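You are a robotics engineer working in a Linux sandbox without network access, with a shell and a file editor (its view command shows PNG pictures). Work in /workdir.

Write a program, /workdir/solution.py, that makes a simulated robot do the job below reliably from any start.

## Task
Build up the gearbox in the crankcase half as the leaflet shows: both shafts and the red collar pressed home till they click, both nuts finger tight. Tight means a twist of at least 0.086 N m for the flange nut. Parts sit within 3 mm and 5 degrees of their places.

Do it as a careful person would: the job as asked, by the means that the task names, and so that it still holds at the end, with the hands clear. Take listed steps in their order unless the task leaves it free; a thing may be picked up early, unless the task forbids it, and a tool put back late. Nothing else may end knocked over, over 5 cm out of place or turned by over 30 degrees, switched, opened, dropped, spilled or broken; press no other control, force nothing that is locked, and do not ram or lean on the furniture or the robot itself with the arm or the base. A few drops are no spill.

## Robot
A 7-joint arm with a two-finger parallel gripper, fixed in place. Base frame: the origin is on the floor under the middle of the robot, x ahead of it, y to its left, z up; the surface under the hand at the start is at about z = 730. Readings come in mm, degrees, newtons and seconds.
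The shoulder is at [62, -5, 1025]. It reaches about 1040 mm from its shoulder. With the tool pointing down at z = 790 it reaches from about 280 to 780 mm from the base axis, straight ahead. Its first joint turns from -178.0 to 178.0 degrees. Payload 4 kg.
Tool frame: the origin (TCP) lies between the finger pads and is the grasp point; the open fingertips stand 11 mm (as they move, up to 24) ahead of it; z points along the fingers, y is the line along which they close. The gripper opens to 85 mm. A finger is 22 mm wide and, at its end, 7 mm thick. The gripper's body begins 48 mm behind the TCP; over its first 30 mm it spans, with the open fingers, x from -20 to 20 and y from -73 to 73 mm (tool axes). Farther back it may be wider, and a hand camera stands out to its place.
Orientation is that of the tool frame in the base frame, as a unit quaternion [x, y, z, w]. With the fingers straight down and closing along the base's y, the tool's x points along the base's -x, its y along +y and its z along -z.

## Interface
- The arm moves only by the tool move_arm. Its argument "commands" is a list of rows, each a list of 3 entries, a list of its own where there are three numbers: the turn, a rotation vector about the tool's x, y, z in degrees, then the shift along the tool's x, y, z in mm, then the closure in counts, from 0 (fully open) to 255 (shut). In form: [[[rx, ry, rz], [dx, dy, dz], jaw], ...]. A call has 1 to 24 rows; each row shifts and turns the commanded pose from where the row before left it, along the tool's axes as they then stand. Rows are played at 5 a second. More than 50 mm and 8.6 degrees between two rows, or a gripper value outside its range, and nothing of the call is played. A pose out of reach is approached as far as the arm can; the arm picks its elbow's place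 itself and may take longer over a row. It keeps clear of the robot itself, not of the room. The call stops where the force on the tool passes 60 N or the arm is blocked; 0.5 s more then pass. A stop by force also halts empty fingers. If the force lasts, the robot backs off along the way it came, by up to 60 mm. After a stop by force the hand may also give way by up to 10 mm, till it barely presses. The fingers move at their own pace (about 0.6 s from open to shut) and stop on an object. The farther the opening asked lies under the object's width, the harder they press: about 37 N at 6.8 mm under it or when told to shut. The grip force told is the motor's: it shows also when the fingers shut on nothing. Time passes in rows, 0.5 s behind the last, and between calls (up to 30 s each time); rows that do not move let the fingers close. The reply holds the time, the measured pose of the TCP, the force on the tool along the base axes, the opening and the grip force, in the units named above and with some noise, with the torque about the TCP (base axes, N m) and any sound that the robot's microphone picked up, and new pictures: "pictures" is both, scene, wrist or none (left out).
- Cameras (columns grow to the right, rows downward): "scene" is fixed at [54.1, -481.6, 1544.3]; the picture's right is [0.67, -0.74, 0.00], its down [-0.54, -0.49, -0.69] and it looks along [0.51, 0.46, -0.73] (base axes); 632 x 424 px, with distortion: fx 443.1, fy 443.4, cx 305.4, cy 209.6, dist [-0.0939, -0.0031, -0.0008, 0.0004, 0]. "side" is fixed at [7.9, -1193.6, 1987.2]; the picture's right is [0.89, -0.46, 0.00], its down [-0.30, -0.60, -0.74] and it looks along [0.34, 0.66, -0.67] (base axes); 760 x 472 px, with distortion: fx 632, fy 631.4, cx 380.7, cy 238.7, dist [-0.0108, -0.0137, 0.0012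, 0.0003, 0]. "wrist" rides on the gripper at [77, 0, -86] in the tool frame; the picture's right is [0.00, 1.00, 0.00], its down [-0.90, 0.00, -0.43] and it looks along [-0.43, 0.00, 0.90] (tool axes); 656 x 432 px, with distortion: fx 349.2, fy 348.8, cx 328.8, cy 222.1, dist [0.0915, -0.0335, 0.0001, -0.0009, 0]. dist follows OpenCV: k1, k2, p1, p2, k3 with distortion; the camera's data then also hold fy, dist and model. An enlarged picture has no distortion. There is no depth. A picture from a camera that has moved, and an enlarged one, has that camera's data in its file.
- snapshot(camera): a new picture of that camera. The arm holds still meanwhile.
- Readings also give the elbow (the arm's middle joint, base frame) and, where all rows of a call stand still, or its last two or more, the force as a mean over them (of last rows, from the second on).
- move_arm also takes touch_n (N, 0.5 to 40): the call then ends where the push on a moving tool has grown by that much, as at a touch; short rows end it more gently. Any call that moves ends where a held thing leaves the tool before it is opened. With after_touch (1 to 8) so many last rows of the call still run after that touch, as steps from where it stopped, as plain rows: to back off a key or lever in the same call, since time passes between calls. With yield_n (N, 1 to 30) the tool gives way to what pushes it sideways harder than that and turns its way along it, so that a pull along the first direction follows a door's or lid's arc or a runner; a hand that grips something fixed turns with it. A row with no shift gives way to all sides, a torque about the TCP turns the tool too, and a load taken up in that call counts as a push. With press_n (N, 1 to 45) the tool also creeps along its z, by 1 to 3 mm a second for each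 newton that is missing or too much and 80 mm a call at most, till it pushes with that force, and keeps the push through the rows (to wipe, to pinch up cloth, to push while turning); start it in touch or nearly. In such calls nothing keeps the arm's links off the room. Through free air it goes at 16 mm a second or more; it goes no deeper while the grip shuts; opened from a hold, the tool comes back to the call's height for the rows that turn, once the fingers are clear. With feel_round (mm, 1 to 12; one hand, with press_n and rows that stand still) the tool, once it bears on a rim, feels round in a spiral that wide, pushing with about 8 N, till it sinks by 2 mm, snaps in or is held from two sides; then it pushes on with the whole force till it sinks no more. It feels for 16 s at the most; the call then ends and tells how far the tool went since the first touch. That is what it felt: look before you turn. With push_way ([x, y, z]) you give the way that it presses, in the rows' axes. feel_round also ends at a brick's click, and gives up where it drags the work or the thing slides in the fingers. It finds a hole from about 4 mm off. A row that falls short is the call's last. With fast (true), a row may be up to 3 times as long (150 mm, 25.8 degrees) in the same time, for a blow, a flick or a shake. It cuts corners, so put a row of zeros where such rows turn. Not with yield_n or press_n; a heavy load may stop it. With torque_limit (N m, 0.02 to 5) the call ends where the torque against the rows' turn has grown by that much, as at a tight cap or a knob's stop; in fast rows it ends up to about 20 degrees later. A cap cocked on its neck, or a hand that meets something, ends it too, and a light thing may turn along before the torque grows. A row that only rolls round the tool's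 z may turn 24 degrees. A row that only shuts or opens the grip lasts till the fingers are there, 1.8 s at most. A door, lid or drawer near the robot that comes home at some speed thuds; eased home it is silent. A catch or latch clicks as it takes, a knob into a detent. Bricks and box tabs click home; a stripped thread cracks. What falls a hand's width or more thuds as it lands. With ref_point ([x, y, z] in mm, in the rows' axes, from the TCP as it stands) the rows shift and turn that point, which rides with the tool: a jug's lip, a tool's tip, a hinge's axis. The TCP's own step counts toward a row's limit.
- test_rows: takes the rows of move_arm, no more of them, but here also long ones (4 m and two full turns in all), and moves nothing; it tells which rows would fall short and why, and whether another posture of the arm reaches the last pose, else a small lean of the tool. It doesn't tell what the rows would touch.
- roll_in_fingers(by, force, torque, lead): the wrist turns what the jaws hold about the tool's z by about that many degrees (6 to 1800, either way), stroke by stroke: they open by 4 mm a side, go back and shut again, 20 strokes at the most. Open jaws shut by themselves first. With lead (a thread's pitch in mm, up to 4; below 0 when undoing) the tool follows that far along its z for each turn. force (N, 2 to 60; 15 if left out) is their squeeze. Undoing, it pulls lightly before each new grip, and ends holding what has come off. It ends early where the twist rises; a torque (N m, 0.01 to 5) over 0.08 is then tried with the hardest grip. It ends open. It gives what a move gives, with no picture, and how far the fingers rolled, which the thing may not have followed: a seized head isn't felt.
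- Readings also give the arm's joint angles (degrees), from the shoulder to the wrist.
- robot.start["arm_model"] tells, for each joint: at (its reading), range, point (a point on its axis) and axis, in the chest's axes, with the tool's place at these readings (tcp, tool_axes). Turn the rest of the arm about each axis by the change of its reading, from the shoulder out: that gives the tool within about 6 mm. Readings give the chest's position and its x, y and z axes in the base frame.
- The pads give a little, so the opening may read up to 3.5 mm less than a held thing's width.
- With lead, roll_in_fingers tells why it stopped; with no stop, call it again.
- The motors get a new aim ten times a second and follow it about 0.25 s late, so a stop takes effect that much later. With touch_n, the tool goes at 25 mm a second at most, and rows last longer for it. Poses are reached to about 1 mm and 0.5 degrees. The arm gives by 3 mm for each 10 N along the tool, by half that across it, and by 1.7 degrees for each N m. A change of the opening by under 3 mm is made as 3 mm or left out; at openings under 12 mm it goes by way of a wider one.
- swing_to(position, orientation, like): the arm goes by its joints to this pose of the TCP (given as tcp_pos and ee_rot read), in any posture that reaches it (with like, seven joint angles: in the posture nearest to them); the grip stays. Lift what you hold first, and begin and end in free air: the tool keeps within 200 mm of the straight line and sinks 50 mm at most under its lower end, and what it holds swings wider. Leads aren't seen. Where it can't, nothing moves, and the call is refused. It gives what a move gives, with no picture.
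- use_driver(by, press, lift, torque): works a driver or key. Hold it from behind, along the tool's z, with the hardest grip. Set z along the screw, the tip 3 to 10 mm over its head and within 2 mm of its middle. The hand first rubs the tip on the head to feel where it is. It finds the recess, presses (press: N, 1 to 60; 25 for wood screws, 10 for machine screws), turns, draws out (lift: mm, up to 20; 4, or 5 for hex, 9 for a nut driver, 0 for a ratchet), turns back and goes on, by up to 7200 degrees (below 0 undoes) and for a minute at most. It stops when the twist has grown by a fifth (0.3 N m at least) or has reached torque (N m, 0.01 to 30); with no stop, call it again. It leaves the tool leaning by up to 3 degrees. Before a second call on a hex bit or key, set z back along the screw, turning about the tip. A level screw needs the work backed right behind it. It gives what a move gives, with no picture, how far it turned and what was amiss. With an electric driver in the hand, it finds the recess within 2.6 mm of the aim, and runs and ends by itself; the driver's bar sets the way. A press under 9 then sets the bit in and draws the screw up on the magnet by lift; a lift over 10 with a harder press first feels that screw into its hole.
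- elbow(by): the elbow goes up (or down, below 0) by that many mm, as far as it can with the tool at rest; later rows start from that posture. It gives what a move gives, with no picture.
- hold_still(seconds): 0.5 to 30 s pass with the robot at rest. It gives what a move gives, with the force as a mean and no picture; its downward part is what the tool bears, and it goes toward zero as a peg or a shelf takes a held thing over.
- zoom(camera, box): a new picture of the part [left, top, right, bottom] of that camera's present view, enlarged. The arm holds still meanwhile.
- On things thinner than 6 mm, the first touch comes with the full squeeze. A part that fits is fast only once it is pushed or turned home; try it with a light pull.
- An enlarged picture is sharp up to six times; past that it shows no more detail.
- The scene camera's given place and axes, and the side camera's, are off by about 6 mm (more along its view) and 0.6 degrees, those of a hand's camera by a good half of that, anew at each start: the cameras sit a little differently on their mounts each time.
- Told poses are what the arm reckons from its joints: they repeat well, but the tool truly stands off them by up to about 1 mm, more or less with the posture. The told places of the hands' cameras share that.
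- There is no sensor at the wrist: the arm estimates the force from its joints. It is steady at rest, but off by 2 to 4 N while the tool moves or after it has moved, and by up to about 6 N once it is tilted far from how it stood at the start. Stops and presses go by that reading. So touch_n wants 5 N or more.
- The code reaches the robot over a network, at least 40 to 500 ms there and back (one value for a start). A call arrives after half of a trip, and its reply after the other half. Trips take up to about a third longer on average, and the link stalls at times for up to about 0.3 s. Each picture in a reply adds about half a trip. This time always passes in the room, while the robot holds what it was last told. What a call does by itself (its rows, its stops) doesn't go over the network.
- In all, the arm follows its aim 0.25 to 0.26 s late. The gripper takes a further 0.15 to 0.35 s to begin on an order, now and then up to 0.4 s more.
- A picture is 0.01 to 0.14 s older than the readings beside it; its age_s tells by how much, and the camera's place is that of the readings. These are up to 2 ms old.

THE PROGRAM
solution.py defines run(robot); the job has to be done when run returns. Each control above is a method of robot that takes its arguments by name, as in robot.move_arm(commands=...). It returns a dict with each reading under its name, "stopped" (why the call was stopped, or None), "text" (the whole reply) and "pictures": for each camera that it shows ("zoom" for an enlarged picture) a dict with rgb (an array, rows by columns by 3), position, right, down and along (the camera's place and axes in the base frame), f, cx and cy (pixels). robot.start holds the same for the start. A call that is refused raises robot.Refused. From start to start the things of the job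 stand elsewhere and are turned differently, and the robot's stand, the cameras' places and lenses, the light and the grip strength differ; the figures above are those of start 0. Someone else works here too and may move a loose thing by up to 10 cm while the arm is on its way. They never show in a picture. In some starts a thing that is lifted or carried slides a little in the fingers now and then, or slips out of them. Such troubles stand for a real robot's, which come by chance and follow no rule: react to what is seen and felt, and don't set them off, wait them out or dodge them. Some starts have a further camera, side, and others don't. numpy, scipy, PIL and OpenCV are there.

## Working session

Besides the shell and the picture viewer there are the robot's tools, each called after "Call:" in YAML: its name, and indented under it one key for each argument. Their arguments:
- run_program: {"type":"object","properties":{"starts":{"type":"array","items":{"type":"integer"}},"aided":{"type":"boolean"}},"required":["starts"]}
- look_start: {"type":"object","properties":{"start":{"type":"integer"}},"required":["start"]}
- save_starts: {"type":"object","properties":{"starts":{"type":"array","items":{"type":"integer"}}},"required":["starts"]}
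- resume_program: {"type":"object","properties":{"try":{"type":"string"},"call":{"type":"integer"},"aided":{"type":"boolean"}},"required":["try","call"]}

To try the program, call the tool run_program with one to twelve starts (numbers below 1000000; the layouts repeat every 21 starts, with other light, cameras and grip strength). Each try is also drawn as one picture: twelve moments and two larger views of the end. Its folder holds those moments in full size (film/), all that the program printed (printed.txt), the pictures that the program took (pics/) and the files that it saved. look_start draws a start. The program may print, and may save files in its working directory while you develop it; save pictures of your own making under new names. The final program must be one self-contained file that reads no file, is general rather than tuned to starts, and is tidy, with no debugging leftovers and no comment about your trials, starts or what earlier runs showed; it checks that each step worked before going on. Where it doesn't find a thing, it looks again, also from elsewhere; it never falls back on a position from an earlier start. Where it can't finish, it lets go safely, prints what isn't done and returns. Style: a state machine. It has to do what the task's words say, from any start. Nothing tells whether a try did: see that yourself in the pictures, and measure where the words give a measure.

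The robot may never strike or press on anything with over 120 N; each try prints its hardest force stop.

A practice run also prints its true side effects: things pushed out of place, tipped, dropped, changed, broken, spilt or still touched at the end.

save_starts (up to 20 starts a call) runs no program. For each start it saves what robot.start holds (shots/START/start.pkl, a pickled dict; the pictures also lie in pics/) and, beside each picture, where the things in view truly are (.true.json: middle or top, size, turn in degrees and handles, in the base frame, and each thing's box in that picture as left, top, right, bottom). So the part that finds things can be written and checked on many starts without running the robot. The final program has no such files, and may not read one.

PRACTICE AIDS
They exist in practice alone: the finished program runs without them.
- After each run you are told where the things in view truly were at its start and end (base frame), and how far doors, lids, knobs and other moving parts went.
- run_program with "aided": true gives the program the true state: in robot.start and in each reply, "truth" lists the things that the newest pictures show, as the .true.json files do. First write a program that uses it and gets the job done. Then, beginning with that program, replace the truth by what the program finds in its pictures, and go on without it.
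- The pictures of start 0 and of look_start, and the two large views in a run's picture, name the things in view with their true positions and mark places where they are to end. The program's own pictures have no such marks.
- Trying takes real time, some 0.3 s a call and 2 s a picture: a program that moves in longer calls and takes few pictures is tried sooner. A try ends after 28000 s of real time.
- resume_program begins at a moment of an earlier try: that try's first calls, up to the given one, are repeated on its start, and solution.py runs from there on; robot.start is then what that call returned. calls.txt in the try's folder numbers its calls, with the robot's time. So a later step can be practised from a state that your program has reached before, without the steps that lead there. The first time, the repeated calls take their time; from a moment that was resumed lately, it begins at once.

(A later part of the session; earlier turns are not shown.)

```bash
cd /workdir && cat src/a_head.py src/b_shapes.py src/c_parts.py
```

```text
"""Builds up the gearbox in the crankcase half, as a state machine guided by the hand camera.

Lengths are in mm, angles in degrees, forces in N. A pose is a 4 x 4 matrix. A part's frame has
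its origin in the middle of its underside and its z along its bore.
"""
from collections import Counter
from dataclasses import dataclass, field, replace
from enum import Enum, auto
from functools import cached_property, lru_cache
from itertools import chain, product

import cv2
import numpy as np
from scipy import ndimage
from scipy.optimize import least_squares
from scipy.spatial.transform import Rotation

TABLE = 730.0
UP = np.array([0.0, 0.0, 1.0])


# ---------------------------------------------------------------- geometry

def turn(x=0.0, y=0.0, z=0.0):
    """The rotation matrix of a rotation vector."""
    return Rotation.from_rotvec([x, y, z], degrees=True).as_matrix()


def turn_between(a, b):
    """The shortest rotation that takes direction a to direction b."""
    return Rotation.align_vectors([b], [a])[0].as_matrix()


def pose_of(place=(0, 0, 0), axes=np.eye(3)):
    pose = np.eye(4)
    pose[:3, :3], pose[:3, 3] = axes, place
    return pose


def spun(step, end=360):
    return np.array([pose_of(axes=turn(z=spin)) for spin in range(0, end, step)])


def shifted(poses, by):
    poses = poses.copy()
    poses[..., :3, 3] += by
    return poses


def carry(pose, points):
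    """Takes points from the frame of a pose, or of each of several, to the outer frame."""
    return np.atleast_2d(points) @ np.swapaxes(pose[..., :3, :3], -1, -2) + pose[..., None, :3, 3]


def unit(vectors):
    return vectors / (np.linalg.norm(vectors, axis=-1, keepdims=True) + 1e-12)


def angle_between(a, b):
    return np.degrees(np.arccos(np.clip(unit(a) @ unit(b), -1, 1)))


def heading(vector):
    return np.degrees(np.arctan2(vector[1], vector[0]))


def wrapped(angle, period=360):
    return (angle + period / 2) % period - period / 2


def at_height(points, z):
    return np.column_stack([points, np.full(len(points), z)])


def square_grid(half, step):
    line = np.arange(-(half // step), half // step + 1) * step
    return np.stack(np.meshgrid(line, line), -1).reshape(-1, 2)


def ramp(value, zero, one):
    """Goes linearly from 0 to 1 as the value goes from the one limit to the other."""
    return np.clip((value - zero) / (one - zero), 0, 1)


# ---------------------------------------------------------------- shapes

@dataclass
class Circle:
    radius: float
    chamfer: float = 0.0
    centre: tuple = (0.0, 0.0)

    def distance(self, xy):
        return np.hypot(xy[..., 0] - self.centre[0], xy[..., 1] - self.centre[1]) - self.radius

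    def trace(self, step):
        """Points along the contour and their outward normals."""
        angles = np.linspace(0, 2 * np.pi, max(int(6.3 * self.radius / step), 12), endpoint=False)
        normals = np.column_stack([np.cos(angles), np.sin(angles)])
        return self.centre + self.radius * normals, normals


@dataclass
class Polygon:
    """A convex contour with both mirror symmetries, given by its corners in the first quadrant."""
    quarter: list
    chamfer: float = 0.0
    centre: tuple = (0.0, 0.0)

    def __post_init__(self):
        quarter = np.array(self.quarter, float)
        half = np.vstack([quarter, quarter[::-1] * [-1, 1]])
        corners = np.vstack([half, -half]) + self.centre
        sides = np.roll(corners, -1, axis=0) - corners
        real = np.linalg.norm(sides, axis=1) > 0
        self.corners, self.sides = corners[real], sides[real]
        self.normals = unit(self.sides[:, ::-1] * [1, -1])

    def distance(self, xy):
        return (xy @ self.normals.T - np.sum(self.corners * self.normals, axis=1)).max(axis=-1)

    def trace(self, step):
        counts = np.maximum(np.linalg.norm(self.sides, axis=1) // step, 2).astype(int)
        points = [corner + np.outer((np.arange(count) + 0.5) / count, side)
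                  for corner, side, count in zip(self.corners, self.sides, counts)]
        return np.vstack(points), np.repeat(self.normals, counts, axis=0)


@dataclass
class Solid:
    """An upright prism of one colour, with holes through it."""
    colour: str
    bottom: float
    top: float
    outline: object
    holes: list = field(default_factory=list)

    def moved(self, x, z):
        outline, *holes = (replace(contour, centre=(contour.centre[0] + x, contour.centre[1]))
                           for contour, _ in self.contours())
        return Solid(self.colour, self.bottom + z, self.top + z, outline, holes)

    def contours(self):
        return [(self.outline, 1)] + [(hole, -1) for hole in self.holes]

    def depth(self, points):
        """How far points lie inside the solid; below zero for those outside."""
        from_end = np.minimum(points[..., 2] - self.bottom, self.top - points[..., 2])
        depth = from_end
        for contour, sign in self.contours():
            from_wall = -sign * contour.distance(points[..., :2])
            depth = np.minimum(depth, np.minimum(from_wall, from_wall + from_end - contour.chamfer))
        return depth

    def edges(self, step):
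        """Rows of a point on an edge and the edge's direction there."""
        rows = []
        for contour, sign in self.contours():
            points, normals = contour.trace(step)
            along = at_height(normals[:, ::-1] * [-1, 1], 0)
            cut = contour.chamfer
            for z, inward in ((self.top, -1), (self.bottom, 1)):
                rows.append(np.hstack([at_height(points, z + inward * cut), along]))
                if cut:
                    rows.append(np.hstack([at_height(points - sign * cut * normals, z), along]))
        return np.vstack(rows)

    def surface(self, step):
        """Rows of a point on the solid's ends or outer wall and the normal there."""
        rim, normals = self.outline.trace(step)
        grid = rim.mean(axis=0) + square_grid(np.ptp(rim, axis=0).max() / 2, step)
        grid = grid[self.depth(at_height(grid, (self.bottom + self.top) / 2)) > 0.5]
        rows = [np.hstack([at_height(grid, z), np.tile(sign * UP, (len(grid), 1))])
                for z, sign in ((self.top, 1), (self.bottom, -1))]
        rows += [np.hstack([at_height(rim, z), at_height(normals, 0)])
                 for z in np.arange(self.bottom + 1, self.top - 0.5, 2 * step)]
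        return np.vstack(rows)


class Shape:
    """The model of a thing: solids whose edges and colours show, and teeth that only take up room."""

    def __init__(self, *solids, teeth=(), step=1.0):
        self.solids, self.teeth, self.step = solids, teeth, step
        self.height = max(solid.top for solid in solids)
        self.centre = UP * self.height / 2
        self.body = np.vstack([solid.surface(step)[:, :3] for solid in (*solids, *teeth)])
        self.radius = np.linalg.norm(self.body[:, :2], axis=1).max()
        self.slender, self.flat = self.height > 3 * self.radius, self.height < 0.78 * self.radius

    def joined(self, other, x, z):
        """This shape with another one set in it."""
        return Shape(*self.solids, *(solid.moved(x, z) for solid in other.solids),
                     teeth=(*self.teeth, *(solid.moved(x, z) for solid in other.teeth)), step=self.step)

    def depth(self, points):
        return np.max([solid.depth(points) for solid in (*self.solids, *self.teeth)], axis=0)

    @cached_property
    def core(self):
        """Points well inside the thing."""
        points = np.random.default_rng(0).uniform(self.body.min(axis=0), self.body.max(axis=0), (3000, 3))
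        return points[self.depth(points) > 0.6]

    @cached_property
    def edges(self):
        rows = np.unique(np.vstack([solid.edges(self.step) for solid in self.solids]).round(3), axis=0)
        return rows[self.depth(rows[:, :3]) < 0.05]

    @cached_property
    def surfaces(self):
        rows = {}
        for solid in self.solids:
            rows.setdefault(solid.colour, []).append(solid.surface(self.step))
        for solid in self.teeth:
            surface = solid.surface(self.step)
            rows[solid.colour].append(surface[surface[:, 5] == 0])
        return {colour: np.vstack(parts) for colour, parts in rows.items()}

    def flanks(self, eye):
        """The outlines that round walls, and teeth seen from the side, show to an eye, as rows like the edges."""
        rows = [np.empty((0, 6))]
        if abs(unit(eye - self.centre)[2]) < 0.3:
            rows += [solid.edges(self.step) for solid in self.teeth]
        for solid in self.solids:
            wall = solid.outline
            if isinstance(wall, Circle) and solid.top - solid.bottom > 7:
                towards = eye[:2] - wall.centre
                if np.linalg.norm(towards) > 2 * wall.radius:
                    spread = np.degrees(np.arccos(wall.radius / np.linalg.norm(towards)))
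                    levels = np.arange(solid.bottom + 1, solid.top - 1, self.step)
                    for side in (-spread, spread):
                        xy = wall.centre + wall.radius * turn(z=heading(towards) + side)[:2, 0]
                        rows.append([[*xy, level, *UP] for level in levels])
        return np.vstack(rows)

    def in_sight(self, points, eye):
        """Which points the thing itself does not hide from an eye given in its frame."""
        reach = np.geomspace(0.5, 2 * max(self.height, self.radius), 14)
        probes = points[:, None] + unit(eye - points)[:, None] * reach[:, None]
        return self.depth(probes).max(axis=1) < 0.04

    def surround(self, eye, count):
        """Points that an eye sees 3 mm outside the thing's outline."""
        body = thinned(self.body, 3000)
        depth_axes = turn_between(UP, eye - self.centre)
        seen = (body - eye) @ depth_axes
        flat = seen[:, :2] / -seen[:, 2:]
        points = []
        for direction in Circle(count).trace(6.3)[1]:
            points.append(body[np.argmax(flat @ direction)] + 3 * depth_axes[:, :2] @ direction)
        return np.array(points)


def thinned(rows, most):
    return rows[np.random.default_rng(0).permutation(len(rows))[:most]]


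class Aspect:
    """What an eye, given in a shape's frame, sees of the shape."""

    def __init__(self, shape, eye, most, in_frame=None):
        def visible(rows, most):
            rows = thinned(rows[in_frame(rows[:, :3])] if in_frame else rows, 4 * most)
            return rows[shape.in_sight(rows[:, :3], eye)][:most]

        self.edges = visible(np.vstack([shape.edges, shape.flanks(eye)]), most)
        self.surround = shape.surround(eye, 16)
        self.patches = {}
        for colour, rows in shape.surfaces.items():
            facing = np.sum(unit(eye - rows[:, :3]) * rows[:, 3:], axis=1)
            for least in (0.6, 0.15):
                points = visible(rows[facing > least], max(most // 6, 16))[:, :3]
                if len(points) > 4:
                    self.patches[colour] = points
                    break



# ---------------------------------------------------------------- the gearbox

BRIGHT, DARK, STUDS = -21, 21, (-83, 83)    # where the shafts and the studs stand along the case
BORES = {"grey": 6.35, "dark": 7.85}        # of what goes on the shaft of that steel


@dataclass(eq=False)
class Part:
    name: str
    shape: Shape
    width: float                # between the pads
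    hold: tuple                 # the stretch of its side, from the underside up, that the pads may take
    bore: float = 0.0           # the diameter of the hole in its middle
    reversible: bool = True     # it fits either way up


def ring(name, colour, bore, radius, height, hold_from=0):
    shape = Shape(Solid(colour, 0, height, Circle(radius, 1), [Circle(bore, 1)]))
    return Part(name, shape, 2 * radius, (hold_from, height), 2 * bore)


def gear(colour, steel, hub, band, root, tip):
    solids = [Solid(steel, 0, 12, Circle(hub, 1), [Circle(BORES[steel], 1)]),
              Solid(colour, 0.9, 11.1, Circle(band), [Circle(hub)])]
    if root > band + 1:
        solids.append(Solid(steel, 1, 11, Circle(root), [Circle(band)]))
    shape = Shape(*solids, teeth=[Solid(steel, 1, 11, Circle(tip), [Circle(root)])], step=1.3)
    name = f"{colour} ringed {'dark' if steel == 'dark' else 'bright'} gear"
    return Part(name, shape, 2 * tip, (1, 11), 2 * BORES[steel])


def shaft(name, steel, radius, shoulder, length):
    shape = Shape(Solid(steel, 0, length, Circle(radius, 1.2)),
                  Solid(steel, 10, 16, Circle(shoulder, 0.5), [Circle(radius)]))
    return Part(name, shape, 2 * radius, (length - 30, length), reversible=False)


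def bearing(x, bottom, top, *radii):
    bore, inner, outer, rim = (Circle(radius, 0, (x, 0)) for radius in radii)
    return [Solid("grey", bottom, top, inner, [bore]), Solid("red", bottom, top, outer, [inner]),
            Solid("grey", bottom, top, rim, [outer])]


def crankcase():
    hollow, floor = Polygon([(101.6, 35.8), (65.8, 60)]), 14
    solids = [Solid("grey", 0, 30.2, Polygon([(107.6, 39.6), (68, 65.9)]), [hollow]), Solid("grey", 0, floor, hollow),
              *bearing(BRIGHT, floor, 25.9, 6.2, 9.3, 13.6, 20.4), *bearing(DARK, floor, 25.9, 7.6, 10.4, 14, 20.4)]
    for corner in Polygon([(101.5, 37), (65.6, 60.8)]).corners:
        solids.append(Solid("grey", 0, 30.2, Circle(6.6, 0, corner)))
    for x in STUDS:
        solids += [Solid("grey", floor, 36, Circle(10.8, 0, (x, 0))), Solid("grey", 36, 114, Circle(4, 1, (x, 0)))]
    return Shape(*solids, step=1.8)


def bridge():
    holes = [Circle(radius, 0, (x, 0)) for radius, x in zip((4.6, 4.6, 13.6, 17.6), (*STUDS, BRIGHT, DARK))]
    shape = Shape(Solid("grey", 0, 10, Polygon([(97, 12.8), (45, 23)]), holes),
                  *bearing(BRIGHT, 0, 10, 6.35, 8.6, 12, 13.6), *bearing(DARK, 0, 10, 7.85, 10.9, 15.3, 17.6), step=1.5)
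    return Part("bearing bridge", shape, 46, (0, 10))


def sprocket():
    shape = Shape(Solid("brass", 0, 10, Circle(13.9, 1), [Circle(7.85, 1)]),
                  Solid("brass", 1.5, 8.5, Circle(22.1), [Circle(13.9)]),
                  teeth=[Solid("brass", 1.5, 8.5, Circle(29), [Circle(22.1)])], step=1.3)
    return Part("front sprocket", shape, 57, (1.5, 8.5), 15.7)


def flange_nut():
    shape = Shape(Solid("bronze", 0, 2.7, Circle(8.5, 0.8), [Circle(4.3)]),
                  Solid("bronze", 2.7, 12, Polygon([(7.5, 0), (3.75, 6.5)]), [Circle(4.3)]), step=0.7)
    return Part("flange nut", shape, 14, (4, 12), 8.6, reversible=False)


CASE = crankcase()
BLOCK = Shape(Solid("wood", 0, 22, Polygon([(60, 25)])), step=1.5)
SOCKETS = [pose_of([x, 0, 12]) for x in (-32, 32)]      # where the shafts stand in the block
DARK_SHAFT, BRIGHT_SHAFT = SHAFTS = shaft("dark shaft", "dark", 7.5, 11.5, 114), shaft("bright shaft", "grey", 6, 10, 88)
GEARS = [(gear("red", "grey", 8.85, 11.3, 11.5, 15.5), gear("red", "dark", 15.85, 20.35, 25.45, 29.5)),
         (gear("yellow", "grey", 11.85, 14.35, 14.5, 18.5), gear("yellow", "dark", 15.85, 20.35, 22.45, 26.5)),
         (gear("green", "grey", 14.35, 17.25, 17.5, 21.5), gear("green", "dark", 15.85, 19.3, 19.5, 23.5)),
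         (gear("blue", "grey", 14.35, 18.85, 21.45, 25.5), gear("blue", "dark", 12.8, 15.3, 15.5, 19.5))]
MATES = {dark: bright for bright, dark in GEARS}
SMALL_SPACER = ring("small spacer", "bronze", 6.35, 9.5, 10)
LARGE_SPACER = ring("large spacer", "bronze", 7.85, 13, 10)
TUBE = ring("distance tube", "grey", 4.5, 10.5, 55, hold_from=28)
SEAL = ring("oil seal", "dark", 7.85, 15, 8)
COLLAR = ring("red collar", "red", 7.85, 12.5, 10)
BRIDGE, SPROCKET, NUT = bridge(), sprocket(), flange_nut()
LOOKALIKES = [(SMALL_SPACER, LARGE_SPACER, NUT), (COLLAR, GEARS[0][0]), *GEARS]


@dataclass(eq=False)
class Step:
    """A part and its place in the case. Heights are those of its underside over the table."""
    part: Part
    x: float
    mouth: float        # where it meets its shaft, stud or bore
    seat: float         # where it ends
    travel: float = 0   # the last of the way, for which it has to be pressed or screwed

    def pose(self, height, spin=0.0):
        return pose_of([self.x, 0, height], turn(z=spin))


def leaflet():
    tops = {BRIGHT: 104, DARK: 130, STUDS[0]: 114, STUDS[1]: 114}

    def onto(x, part, seat, travel=0.0):
        return Step(part, x, tops[x], seat, travel)

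    return [Step(DARK_SHAFT, DARK, 25.9, 16, 1.2), Step(BRIGHT_SHAFT, BRIGHT, 25.9, 16, 1.2),
            *(onto(x, part, 32 + 12 * level) for level, pair in enumerate(GEARS) for x, part in zip((BRIGHT, DARK), pair)),
            *(onto(x, TUBE, 36) for x in STUDS), onto(BRIGHT, SMALL_SPACER, 80), onto(DARK, LARGE_SPACER, 80),
            Step(BRIDGE, 0, tops[DARK], 91),
            onto(DARK, SEAL, 101), *(onto(x, NUT, 101, 7.3) for x in STUDS),
            onto(DARK, SPROCKET, 109),
            onto(DARK, COLLAR, 119, 1.3)]


def on_the_table(shape, axes):
    """The pose with these axes in which a shape touches the table at the origin's height."""
    return pose_of(-UP * (shape.body @ axes[2]).min(), axes)


def upside_down(shape, pose):
    return pose @ pose_of(2 * shape.centre, turn(x=180))


@lru_cache
def rests_of(part):
    """The ways in which a part lies still on the table: upright, on its side, upside down."""
    shape, rests = part.shape, [np.eye(4)]
    if part is not BRIDGE:
        sides = [on_the_table(shape, turn(y=tilt)) for tilt in np.arange(85, 99, 0.25)]
        rests.append(min(sides, key=lambda pose: carry(pose, shape.centre)[0, 2]))
    if part is NUT:
        rests.append(upside_down(shape, np.eye(4)))
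    return rests
```

```bash
cd /workdir && cat src/d_vision.py src/e_arm.py
```

```text
# ---------------------------------------------------------------- pictures

# Each colour is a line, with a width, in the plane of log(red / green) and log(blue / green),
# both taken against the table's colour so that the light's cast drops out.
COLOURS = {
    "table": ((0.0, 0.0), (-0.01, 0.0), 0.06),
    "grey": ((0.15, 0.12), (0.21, -0.02), 0.06),
    "dark": ((0.14, 0.16), (0.2, 0.05), 0.09),
    "red": ((0.68, -0.05), (1.17, -0.15), 0.18),
    "yellow": ((0.23, -0.35), (0.33, -1.25), 0.08),
    "bronze": ((0.36, -0.3), (0.63, -1.3), 0.09),
    "brass": ((0.22, -0.16), (0.25, -0.25), 0.06),
    "green": ((-0.12, -0.15), (-0.3, -0.36), 0.08),
    "blue": ((0.02, 0.36), (-0.2, 0.55), 0.1),
    "wood": ((0.34, -0.08), (0.42, -0.25), 0.08),
}
# Log(green) against the table's, from where a colour is ruled out to where it is allowed.
BRIGHTNESS = {"table": (-1.0, -0.7), "grey": (-0.6, -0.3), "dark": (0.4, 0.1)}
SHINY, GLARE = ("grey", "bronze", "brass"), (0.4, 0.55)
FAR = 9999


def shades(rgb):
    """Log(red / green), log(blue / green) and log(green) of colours."""
    red, green, blue = np.moveaxis(np.log(rgb.astype(np.float32) + 6), -1, 0)
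    return np.stack([red - green, blue - green, green], axis=-1)


def sample(image, u, v):
    return cv2.remap(image, np.atleast_2d(u), np.atleast_2d(v), cv2.INTER_LINEAR)


class View:
    """An undistorted picture with its camera."""

    def __init__(self, rgb, lens, pose, table_shade):
        self.rgb, self.lens, self.pose, self.table_shade = rgb, lens, pose, table_shade
        self.eye = pose[:3, 3]
        self.matrix = lens @ np.linalg.inv(pose)[:3]
        self.range = np.full(rgb.shape[:2], FAR, np.uint16)     # the depth up to which each pixel sees

    def project(self, points, pose=np.eye(4)):
        """Pixel columns, rows and depths of points given in a pose's frame, or in each of several."""
        matrix = np.tensordot(self.matrix, pose, (1, -2)).astype(np.float32)
        u, v, depth = np.tensordot(matrix, at_height(points, 1).astype(np.float32), (-1, 1))
        scale = 1 / np.maximum(depth, 1)
        return u * scale, v * scale, depth

    def sample(self, image, points, pose=np.eye(4)):
        u, v, _ = self.project(points, pose)
        return sample(image, u, v)

    def frames(self, points, pose=np.eye(4)):
        u, v, _ = self.project(points, pose)
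        return (u > 1) & (v > 1) & (u < self.rgb.shape[1] - 2) & (v < self.rgb.shape[0] - 2)

    def shows(self, points, pose=np.eye(4)):
        u, v, depth = self.project(points, pose)
        inside = (u > 1) & (v > 1) & (u < self.rgb.shape[1] - 2) & (v < self.rgb.shape[0] - 2)
        inside[inside] = depth[inside] < self.range[v[inside].astype(int), u[inside].astype(int)]
        return inside

    def hide(self, points, pose):
        """Leaves out what a convex thing covers in the picture."""
        hull = cv2.convexHull(np.column_stack(self.project(points, pose)[:2]).astype(np.int32))
        cv2.fillConvexPoly(self.range, hull, 0)
        cv2.polylines(self.range, [hull], True, 0, int(3 * self.pixels_per_mm(pose[:3, 3])) + 2)

    def hide_behind(self, shape, pose):
        """Leaves out what lies behind a thing."""
        u, v, depth = self.project(shape.body[self.shows(shape.body, pose)], pose)
        ranges = np.full_like(self.range, FAR)
        np.minimum.at(ranges, (v.astype(int), u.astype(int)), (depth + 6).astype(np.uint16))
        size = 2 * int(1.3 * self.pixels_per_mm(carry(pose, shape.centre))) + 1
        self.range = np.minimum(self.range, cv2.erode(ranges, np.ones((size, size), np.uint8)))
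        return self

    def pixels_per_mm(self, place):
        return self.lens[0, 0] / np.linalg.norm(place - self.eye)

    @lru_cache(64)
    def match(self, colour):
        """How well each pixel has the colour, from 0 to 255."""
        shade = shades(cv2.GaussianBlur(self.rgb, (0, 0), 0.6)) - self.table_shade
        start, end, width = (np.array(value, np.float32) for value in COLOURS[colour])
        offset, line = shade[..., :2] - start, end - start
        along = np.clip(offset @ line / (line @ line), 0, 1)
        match = ramp(np.linalg.norm(offset - along[..., None] * line, axis=-1), 2 * width, width)
        if colour in BRIGHTNESS:
            match *= ramp(shade[..., 2], *BRIGHTNESS[colour])
        if colour in SHINY:
            match = np.maximum(match, 0.85 * ramp(shade[..., 2], *GLARE))
        return (255 * match).astype(np.uint8)

    @lru_cache(16)
    def gradients(self, scale):
        """The structure tensor of the colours, evened out so that faint edges count too."""
        blur = 0.7 * 1.25 ** scale
        smooth = cv2.GaussianBlur(np.sqrt(self.rgb.astype(np.float32)), (0, 0), blur)
        gx, gy = (cv2.Sobel(smooth, -1, *order) * (blur / 8) for order in ((1, 0), (0, 1)))
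        tensor = np.dstack([np.einsum("ijk,ijk->ij", a, b) for a, b in ((gx, gx), (gx, gy), (gy, gy))])
        level = cv2.GaussianBlur(tensor[..., 0] + tensor[..., 2], (0, 0), 4 * blur)
        return tensor / (level + 0.01)[..., None]

    def aspect(self, shape, pose, most=400):
        eye = np.linalg.solve(pose, [*self.eye, 1])[:3]
        return Aspect(shape, eye, most, lambda points: self.shows(points, pose))

    def edge_score(self, aspect, poses, blur):
        """The mean strength of the picture's edges along the aspect's, at each pose."""
        if len(aspect.edges) < 20:
            return np.zeros(len(poses))
        u, v, _ = start = self.project(aspect.edges[:, :3], poses)
        du, dv, _ = np.subtract(self.project(aspect.edges[:, :3] + aspect.edges[:, 3:], poses), start)
        tensor = sample(self.gradients(max(round(np.log(blur / 0.7) / np.log(1.25)), 0)), u, v)
        across = tensor[..., 0] * dv * dv - 2 * tensor[..., 1] * du * dv + tensor[..., 2] * du * du
        return np.sqrt(np.maximum(across, 0) / (du * du + dv * dv + 1e-9)).mean(axis=1)

    def share(self, colour, points, poses):
        return self.sample(self.match(colour), points, poses).mean(axis=1) / 255

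    def colour_score(self, aspect, poses):
        """How well the picture has all the aspect's colours in their places, at each pose."""
        shares = [self.share(colour, points, poses) for colour, points in aspect.patches.items()]
        return np.prod(shares, axis=0) ** (1 / len(shares)) if shares else np.zeros(len(poses))

    def rough_score(self, aspect, poses, on_table):
        """A quick score for many poses: only those with the right colours have their edges tried."""
        score = self.colour_score(aspect, poses)
        if on_table:
            score *= 0.3 + 0.7 * self.share("table", aspect.surround, poses)
        good = score > 0.15
        if good.any():
            blur = self.pixels_per_mm(self.eye * [1, 1, 0] + TABLE * UP) * (1 if on_table else 1.3)
            score[good] *= 0.5 * on_table + self.edge_score(aspect, poses[good], blur)
        return score * good


@dataclass
class Match:
    """A pose of a shape, and how well the pictures' edges, its colours and free table round it bear it out."""
    pose: np.ndarray
    edges: float
    colours: float
    free: float

    @property
    def score(self):
        return self.edges + self.colours + self.free


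def varied(pose, centre, changes):
    """The pose shifted along its own axes, and turned about a point of the thing, by each row of changes."""
    steps = np.tile(np.eye(4), (len(changes), 1, 1))
    steps[:, :3, :3] = Rotation.from_rotvec(changes[:, 3:], degrees=True).as_matrix()
    steps[:, :3, 3] = centre + changes[:, :3] - steps[:, :3, :3] @ centre
    return pose @ steps


def maximise(score, spread, rounds=14, count=120):
    """A cross-entropy search that prefers small changes. Gives the best change found."""
    random = np.random.default_rng(0)
    free = np.flatnonzero(spread)
    best, root = np.zeros(len(free)), np.diag(spread[free])
    changes = np.zeros((count, len(spread)))
    for _ in range(rounds):
        tries = best + random.standard_normal((count, len(free))) @ root.T
        tries[0] = best
        changes[:, free] = tries
        elite = tries[np.argsort(0.012 * np.sum((tries / spread[free]) ** 2, axis=1) - score(changes))[:count // 8]]
        steps = elite - best
        root = np.linalg.cholesky(0.8 * steps.T @ steps / len(steps) + 0.2 * root @ root.T)
        best = elite.mean(axis=0)
    changes[0, free] = best
    return changes[0]


def fit(shape, pose, views, spread, blurs=(0.5, 0.15), pivot=None):
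    """Refines a pose, from coarse to fine.

    The spread tells how far it may be off along and about its own x, y and z.
    """
    spread, pivot = np.array(spread, float), shape.centre if pivot is None else pivot
    for blur in blurs:
        seen = [(view, view.aspect(shape, pose), blur * view.pixels_per_mm(pose[:3, 3])) for view in views]

        def scores(changes):
            poses = varied(pose, pivot, changes)
            return np.mean([(view.edge_score(aspect, poses, pixels), view.colour_score(aspect, poses))
                            for view, aspect, pixels in seen], axis=0)

        change = maximise(lambda changes: [1, 0.5] @ scores(changes), spread)[None]
        edges, colours = scores(change)[:, 0]
        pose, spread = varied(pose, pivot, change)[0], spread / 3
    free = np.mean([view.share("table", aspect.surround, pose[None]) for view, aspect, _ in seen])
    return Match(pose, edges, colours, free)


def laid(shape, rests, places):
    """For each way of lying, the poses that have the shape's middle over the places."""
    for rest in rests:
        poses = np.tile(rest, (len(places), 1, 1))
        poses[:, :3, 3] += places - carry(rest, shape.centre) * [1, 1, 0]
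        yield poses


def search(shape, batches, views, count, on_table=True):
    """Tries batches of poses that differ only in place. Gives the best few that lie apart."""
    found, aspects = [], {}
    for poses in filter(len, batches):
        up = tuple(poses[0, 2, :3].round(3))
        if up not in aspects:
            aspects[up] = Aspect(shape, shape.centre + 400 * np.array(up), 48)
        middles, (totals, weights) = carry(poses, shape.centre)[:, 0], np.zeros((2, len(poses)))
        for view in views:
            shown = np.flatnonzero(view.frames(middles))
            for chunk in np.array_split(shown, len(shown) // 4000 + 1) if len(shown) else ():
                weight = ramp(view.shows(aspects[up].edges[:12, :3], poses[chunk]).mean(axis=1), 0.5, 1) ** 2
                totals[chunk] += weight * view.rough_score(aspects[up], poses[chunk], on_table)
                weights[chunk] += weight
        totals /= np.maximum(weights, 0.7)
        found += [(totals[index], poses[index].copy()) for index in np.argsort(-totals)[:50 * count] if totals[index]]
    best, apart = [], np.clip(shape.radius, 10, 25)
    for _, pose in sorted(found, key=lambda entry: -entry[0]):
        if all(np.linalg.norm(carry(pose, shape.centre) - carry(other, shape.centre)) > apart for other in best):
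            best.append(pose)
            if len(best) == count:
                break
    return best

# ---------------------------------------------------------------- the arm

SHOULDER = np.array([60.0, 0.0, 1025.0])
UPPER_ARM, FOREARM, WRIST_TO_TCP = 420.8, 314.3, 309.5
FOLDED, REACH = 280.0, 723.0    # from the shoulder to the wrist, a little short of the elbow's ends
SAFE_HEIGHT = TABLE + 145       # above all that stands in the work area
PALM = 48.0                     # behind the TCP
PAD = 11.0                      # half a finger's width
FINGER = 7.5                    # a finger's thickness at its end
WIDE_OPEN = 85.0
OVERVIEW = (125, 0, 530, 270)   # the middle of what open fingers leave free of the hand camera's picture
HALVES = (0, 0, 405, 270), (251, 0, 656, 270)
SIGHT_ANGLE = 11.5              # between the tool's z and the middle of the overview


class Slipped(Exception):
    """The held part has left the fingers."""


class Blocked(Exception):
    """The arm did not get where it was sent."""


def fingertip(width):
    """How far the fingertips stand ahead of the TCP at an opening."""
    return float(np.interp(width, [18.5, 35, 60, 85], [24.2, 22.8, 18.9, 10.8]))


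def hand_axes(bearing, pitch=0.0):
    """Fingers down, the camera's side towards the bearing, the fingers swung to that side by the pitch."""
    return turn(z=bearing) @ turn(y=-pitch) @ np.diag([1.0, -1.0, -1.0])


def loft(near, far, step):
    """Points on the near end and the sides of a block between two rectangles (x, x, y, y, z)."""
    near, far = np.array(near, float), np.array(far, float)
    sizes = near[1] - near[0], near[3] - near[2], near[4] - far[4]
    a, b, c = np.meshgrid(*(np.linspace(0, 1, int(size // step) + 2) for size in sizes))
    outer = (a % 1 == 0) | (b % 1 == 0) | (c == 0)
    x0, x1, y0, y1, z = (near + c[outer, None] * (far - near)).T
    return np.column_stack([x0 + a[outer] * (x1 - x0), y0 + b[outer] * (y1 - y0), z])


def finger_points(width):
    """Points on the finger on the tool's +y side and on its links."""
    tip, half = fingertip(width), width / 2
    return np.vstack([loft((-PAD, PAD, half, half + FINGER, tip), (-PAD, PAD, half, half + FINGER, tip - 7), 8),
                      loft((-PAD, PAD, half, half + 14, tip - 7), (-PAD, PAD, half, half + 14, tip - 38), 9),
                      loft((-14, 14, half, half + 30, tip - 42), (-20, 20, 10, 72, -80), 11)])


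@lru_cache
def hand_points(width):
    """Points on the fingers, the gripper's body, the wrist and the camera, in the tool frame."""
    finger = finger_points(width)
    return np.vstack([finger, finger * [1, -1, 1],
                      loft((-20, 20, -20, 20, -PALM), (-20, 20, -42, 42, -84), 9),
                      loft((-56, 40, -20, 20, -83), (-56, 40, -40, 40, -125), 14),
                      loft((-42, 80, -42, 42, -131), (-44, 60, -44, 44, -200), 20),
                      loft((64, 99, -16, 16, -81), (40, 99, -16, 16, -115), 12)])


def azimuth(place):
    return heading(place - SHOULDER)


def strain(poses):
    """How near the arm comes to the end of its reach or of a wrist joint at each pose; over 1 is beyond."""
    arm = poses[:, :3, 3] - WRIST_TO_TCP * poses[:, :3, 2] - SHOULDER
    span = np.linalg.norm(arm, axis=1)
    at_wrist = np.arccos(np.clip((FOREARM ** 2 + span ** 2 - UPPER_ARM ** 2) / (2 * FOREARM * span), -1, 1))
    dip = at_wrist - np.arcsin(arm[:, 2] / span)
    forearm = Rotation.from_euler("ZY", np.column_stack([np.arctan2(arm[:, 1], arm[:, 0]), dip + np.pi / 2]))
    hand = forearm.inv() * Rotation.from_matrix(poses[:, :3, :3] @ turn(z=180))
    twist, bend, roll = hand.as_euler("ZYZ", degrees=True).T
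    return np.max([1 + (span - REACH) / 100, 1 + (FOLDED - span) / 100,
                   abs(twist) / 100, abs(bend - 66) / 46, abs(roll) / 150], axis=0)


def within_reach(pose):
    """The pose, leaned outward about the TCP as far as the arm needs to reach it."""
    place = pose[:3, 3]
    across = turn(z=azimuth(place))[:, 1]
    for lean in range(60):
        axes = turn(*(-lean * across)) @ pose[:3, :3]
        if np.linalg.norm(place - WRIST_TO_TCP * axes[:, 2] - SHOULDER) <= REACH + 2:
            break
    return pose_of(place, axes)


def round_the_base(pose):
    """A pose as azimuth, distance, height, bearing and lean, in which a swing round the base is smooth."""
    place = pose[:3, 3]
    axes = turn(z=-azimuth(place)) @ pose[:3, :3]
    lean = turn_between(-UP, axes[:, 2])
    return np.array([azimuth(place), np.linalg.norm((place - SHOULDER)[:2]), place[2],
                     heading(lean.T @ axes[:, 0]), *Rotation.from_matrix(lean).as_rotvec(degrees=True)[:2]])


def from_round_the_base(values):
    angle, distance, z, bearing, *lean = values
    place = SHOULDER * [1, 1, 0] + turn(z=angle) @ [distance, 0, z]
    return pose_of(place, turn(z=angle) @ turn(*lean) @ hand_axes(bearing))


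def step_between(start, end):
    """The turn, about the start's axes, and the shift, along the base's, from one pose to another."""
    return Rotation.from_matrix(start[:3, :3].T @ end[:3, :3]).as_rotvec(degrees=True), end[:3, 3] - start[:3, 3]


def told_camera(picture):
    axes = np.column_stack([picture["right"], picture["down"], picture["along"]])
    return pose_of(picture["position"], Rotation.from_matrix(axes).as_matrix())


class Arm:
    """Moves the hand and takes its pictures."""

    def __init__(self, robot):
        self.robot = robot
        self.jaw = 0
        self.load = None                # points on the held part, in the tool frame
        self.held_width = 0.0
        self.hang = 0.0                 # how far under the TCP the load may swing
        self.clicked = False
        self.table_shade = None
        self.read(robot.start)
        self.wide = robot.start["pictures"]["wrist"]
        self.mount = np.linalg.inv(self.pose) @ told_camera(self.wide)
        self.mount_error = np.eye(4)    # from the told camera to the true one
        self.frame_shift = np.zeros(3)  # from the camera's told places to the frame of the TCP's readings

    def read(self, reply):
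        self.pose = pose_of(reply["tcp_pos"], Rotation.from_quat(reply["ee_rot"]).as_matrix())
        self.width = reply["gripper_width"]
        self.clicked |= "snap" in str(reply.get("heard"))
        if self.load is not None and (self.width < self.held_width - 5 or "left the tool" in str(reply["stopped"])):
            self.load = None
            raise Slipped
        return reply

    def play(self, poses, rest=0, **options):
        """Moves through the poses, then stands for some rows. Tells why it was stopped, if it was."""
        rows, at = [], self.pose
        for pose in poses:
            turned, shift = step_between(at, pose)
            count = int(max(np.linalg.norm(shift) / 49, np.linalg.norm(turned) / 8.5)) + 1
            for index in range(count):
                axes = at[:3, :3] @ turn(*(turned * index / count))
                rows.append([(turned / count).tolist(), (axes.T @ shift / count).tolist(), self.jaw])
            at = pose
        rows += [[[0, 0, 0], [0, 0, 0], self.jaw]] * rest
        for first in range(0, len(rows), 24):
            reply = self.read(self.robot.move_arm(commands=rows[first:first + 24], **options))
            if reply["stopped"] or "out of reach" in reply["text"]:
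                return reply["stopped"] or "out of reach"
        return None

    def line(self, goal, step, **options):
        """Moves straight to a pose in rows of a given length."""
        turned, shift = step_between(self.pose, goal)
        count = int(np.linalg.norm(shift) / step) + 1
        return self.play([within_reach(pose_of(self.pose[:3, 3] + shift * part, self.pose[:3, :3] @ turn(*(turned * part))))
                          for part in np.arange(1, count + 1) / count], **options)

    def off(self, goal):
        """How far the hand is from a pose, a degree counting as two millimetres."""
        turned, shift = step_between(self.pose, goal)
        return max(np.linalg.norm(shift), 2 * np.linalg.norm(turned))

    def settle(self, goal, tolerance):
        """Corrects the hand's pose in free air."""
        for _ in range(4):
            if self.off(goal) < tolerance:
                break
            self.play([goal], rest=1)

    def approach(self, goal, gap, tolerance):
        """Comes down, ready to stop at a touch, and settles a gap above a pose."""
        near = within_reach(shifted(goal, UP * gap))
        for _ in range(2):
            self.line(near, 10, touch_n=9)
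            if self.off(near) < 4:
                return self.settle(near, tolerance)
        raise Blocked

    def downward(self, force):
        """The options that make a move push straight down."""
        return {"press_n": force, "push_way": (-UP @ self.pose[:3, :3]).tolist()}

    def push(self, force, rows=4, **options):
        return self.play([], rest=rows, **self.downward(force), **options)

    def above(self, pose):
        """The pose raised till the hand and its load clear everything."""
        lowest = carry(pose, hand_points(round(self.width)))[:, 2].min()
        if self.load is not None:
            lowest = min(lowest, carry(pose, self.load)[:, 2].min(), pose[2, 3] - self.hang)
        return shifted(pose, UP * max(SAFE_HEIGHT - lowest, 0))

    def rise(self):
        top = self.above(self.pose)
        for _ in range(4):
            height = top[2, 3] - self.pose[2, 3]
            if height < 4:
                return
            lifts = [lift for lift in (3, 8, 16, 30, 55, 90, 125) if lift < height] + [height]
            self.play([within_reach(shifted(top, UP * (lift - height))) for lift in lifts])
        raise Blocked

    def unwind(self):
        """Swings the arm into its plain posture: elbow up, wrist in the middle of its range."""
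        self.rise()
        angle = np.clip(azimuth(self.pose[:3, 3]), -20, 20)
        goal = from_round_the_base([angle, 400, 1040, 0, 0, 0])
        self.read(self.robot.swing_to(position=goal[:3, 3].tolist(), like=[angle, 15, 0, 92, 0, 73, 0],
                                      orientation=Rotation.from_matrix(goal[:3, :3]).as_quat().tolist()))

    def travel(self, goal):
        """Goes up, then round the base to a pose, or to the safe height over it."""
        self.rise()
        goal = within_reach(self.above(goal))
        for _ in range(2):
            start, end = round_the_base(self.pose), round_the_base(goal)
            change = end - start
            way = np.linalg.norm([np.radians(change[0]) * max(start[1], end[1]), *change[1:3]])
            count = int(max(way / 40, np.linalg.norm([change[0] + change[3], *change[4:]]) / 8)) + 1
            self.play([within_reach(self.above(from_round_the_base(start + change * part)))
                       for part in np.arange(1, count + 1) / count], rest=2)
            if self.off(goal) < 5:
                return
        raise Blocked

    def open(self, width):
        self.load = None
        jaw = int(round(np.interp(width, [0, 17.9, 34.7, 52.1, 68.9, WIDE_OPEN], [255, 200, 150, 100, 50, 0])))
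        if jaw != self.jaw:
            self.jaw = jaw
            self.play([], rest=1)

    def shut(self):
        self.open(0)

    def picture(self, box):
        return self.robot.zoom(camera="wrist", box=[int(round(edge)) for edge in box])["pictures"]["zoom"]

    def close_up(self, place, radius):
        """An enlarged picture of a ball round a place."""
        x, y, z, _ = np.linalg.solve(self.pose @ self.mount @ self.mount_error, [*place, 1])
        rows, columns = self.wide["rgb"].shape[:2]
        half = np.clip(self.wide["f"] * radius * np.linalg.norm([x, y, z]) / z ** 2, 36, rows / 2)
        u = np.clip(self.wide["cx"] + self.wide["f"] * x / z, 1.5 * half, columns - 1.5 * half)
        v = np.clip(self.wide["cy"] + self.wide["f"] * y / z, half, rows - half)
        return self.picture([u - 1.5 * half, v - half, u + 1.5 * half, v + half])

    def view(self, picture):
        lens = np.array([[picture["f"], 0, picture["cx"]], [0, picture["f"], picture["cy"]], [0, 0, 1]])
        pose = shifted(told_camera(picture), self.frame_shift) @ self.mount_error
        return View(picture["rgb"], lens, pose, self.table_shade)

    def past_the_fingers(self, picture):
        """A view of a picture just taken, without what the fingers and their load cover."""
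        view = self.view(picture)
        for side in (1, -1):
            finger = finger_points(self.width) * [1, side, 1]
            view.hide(finger[finger[:, 2] > -PALM], self.pose)
        if self.load is not None:
            view.hide(self.load, self.pose)
        return view

    def look(self, place, distance, bearing=0.0, pitch=0.0):
        """Brings the camera to a distance from a place. The bearing counts from the place's azimuth."""
        poses = []
        for lean in sorted(range(-30, 60, 2), key=abs):
            axes = turn(z=azimuth(place)) @ turn(y=-lean) @ hand_axes(bearing, pitch)
            sight = axes @ turn(y=-SIGHT_ANGLE)[:, 2]
            poses.append(self.above(pose_of(place - distance * sight - axes @ self.mount[:3, 3], axes)))
        self.travel(poses[np.argmin(np.maximum(strain(np.array(poses)), 1))])

    def align_frames(self, poses, pictures):
        """Finds the steady offset between the readings of the TCP and of the camera from pictures taken at rest."""
        poses, told = np.array(poses), np.array([picture["position"] for picture in pictures])

        def misfit(x):
            return [*(carry(poses, x[None, :3])[:, 0] - told - [*x[3:], 0]).ravel(), *(0.01 * x[3:])]

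        x = least_squares(misfit, [*self.mount[:3, 3], 0, 0]).x
        self.mount[:3, 3], self.frame_shift = x[:3], np.array([*x[3:], 0])
```

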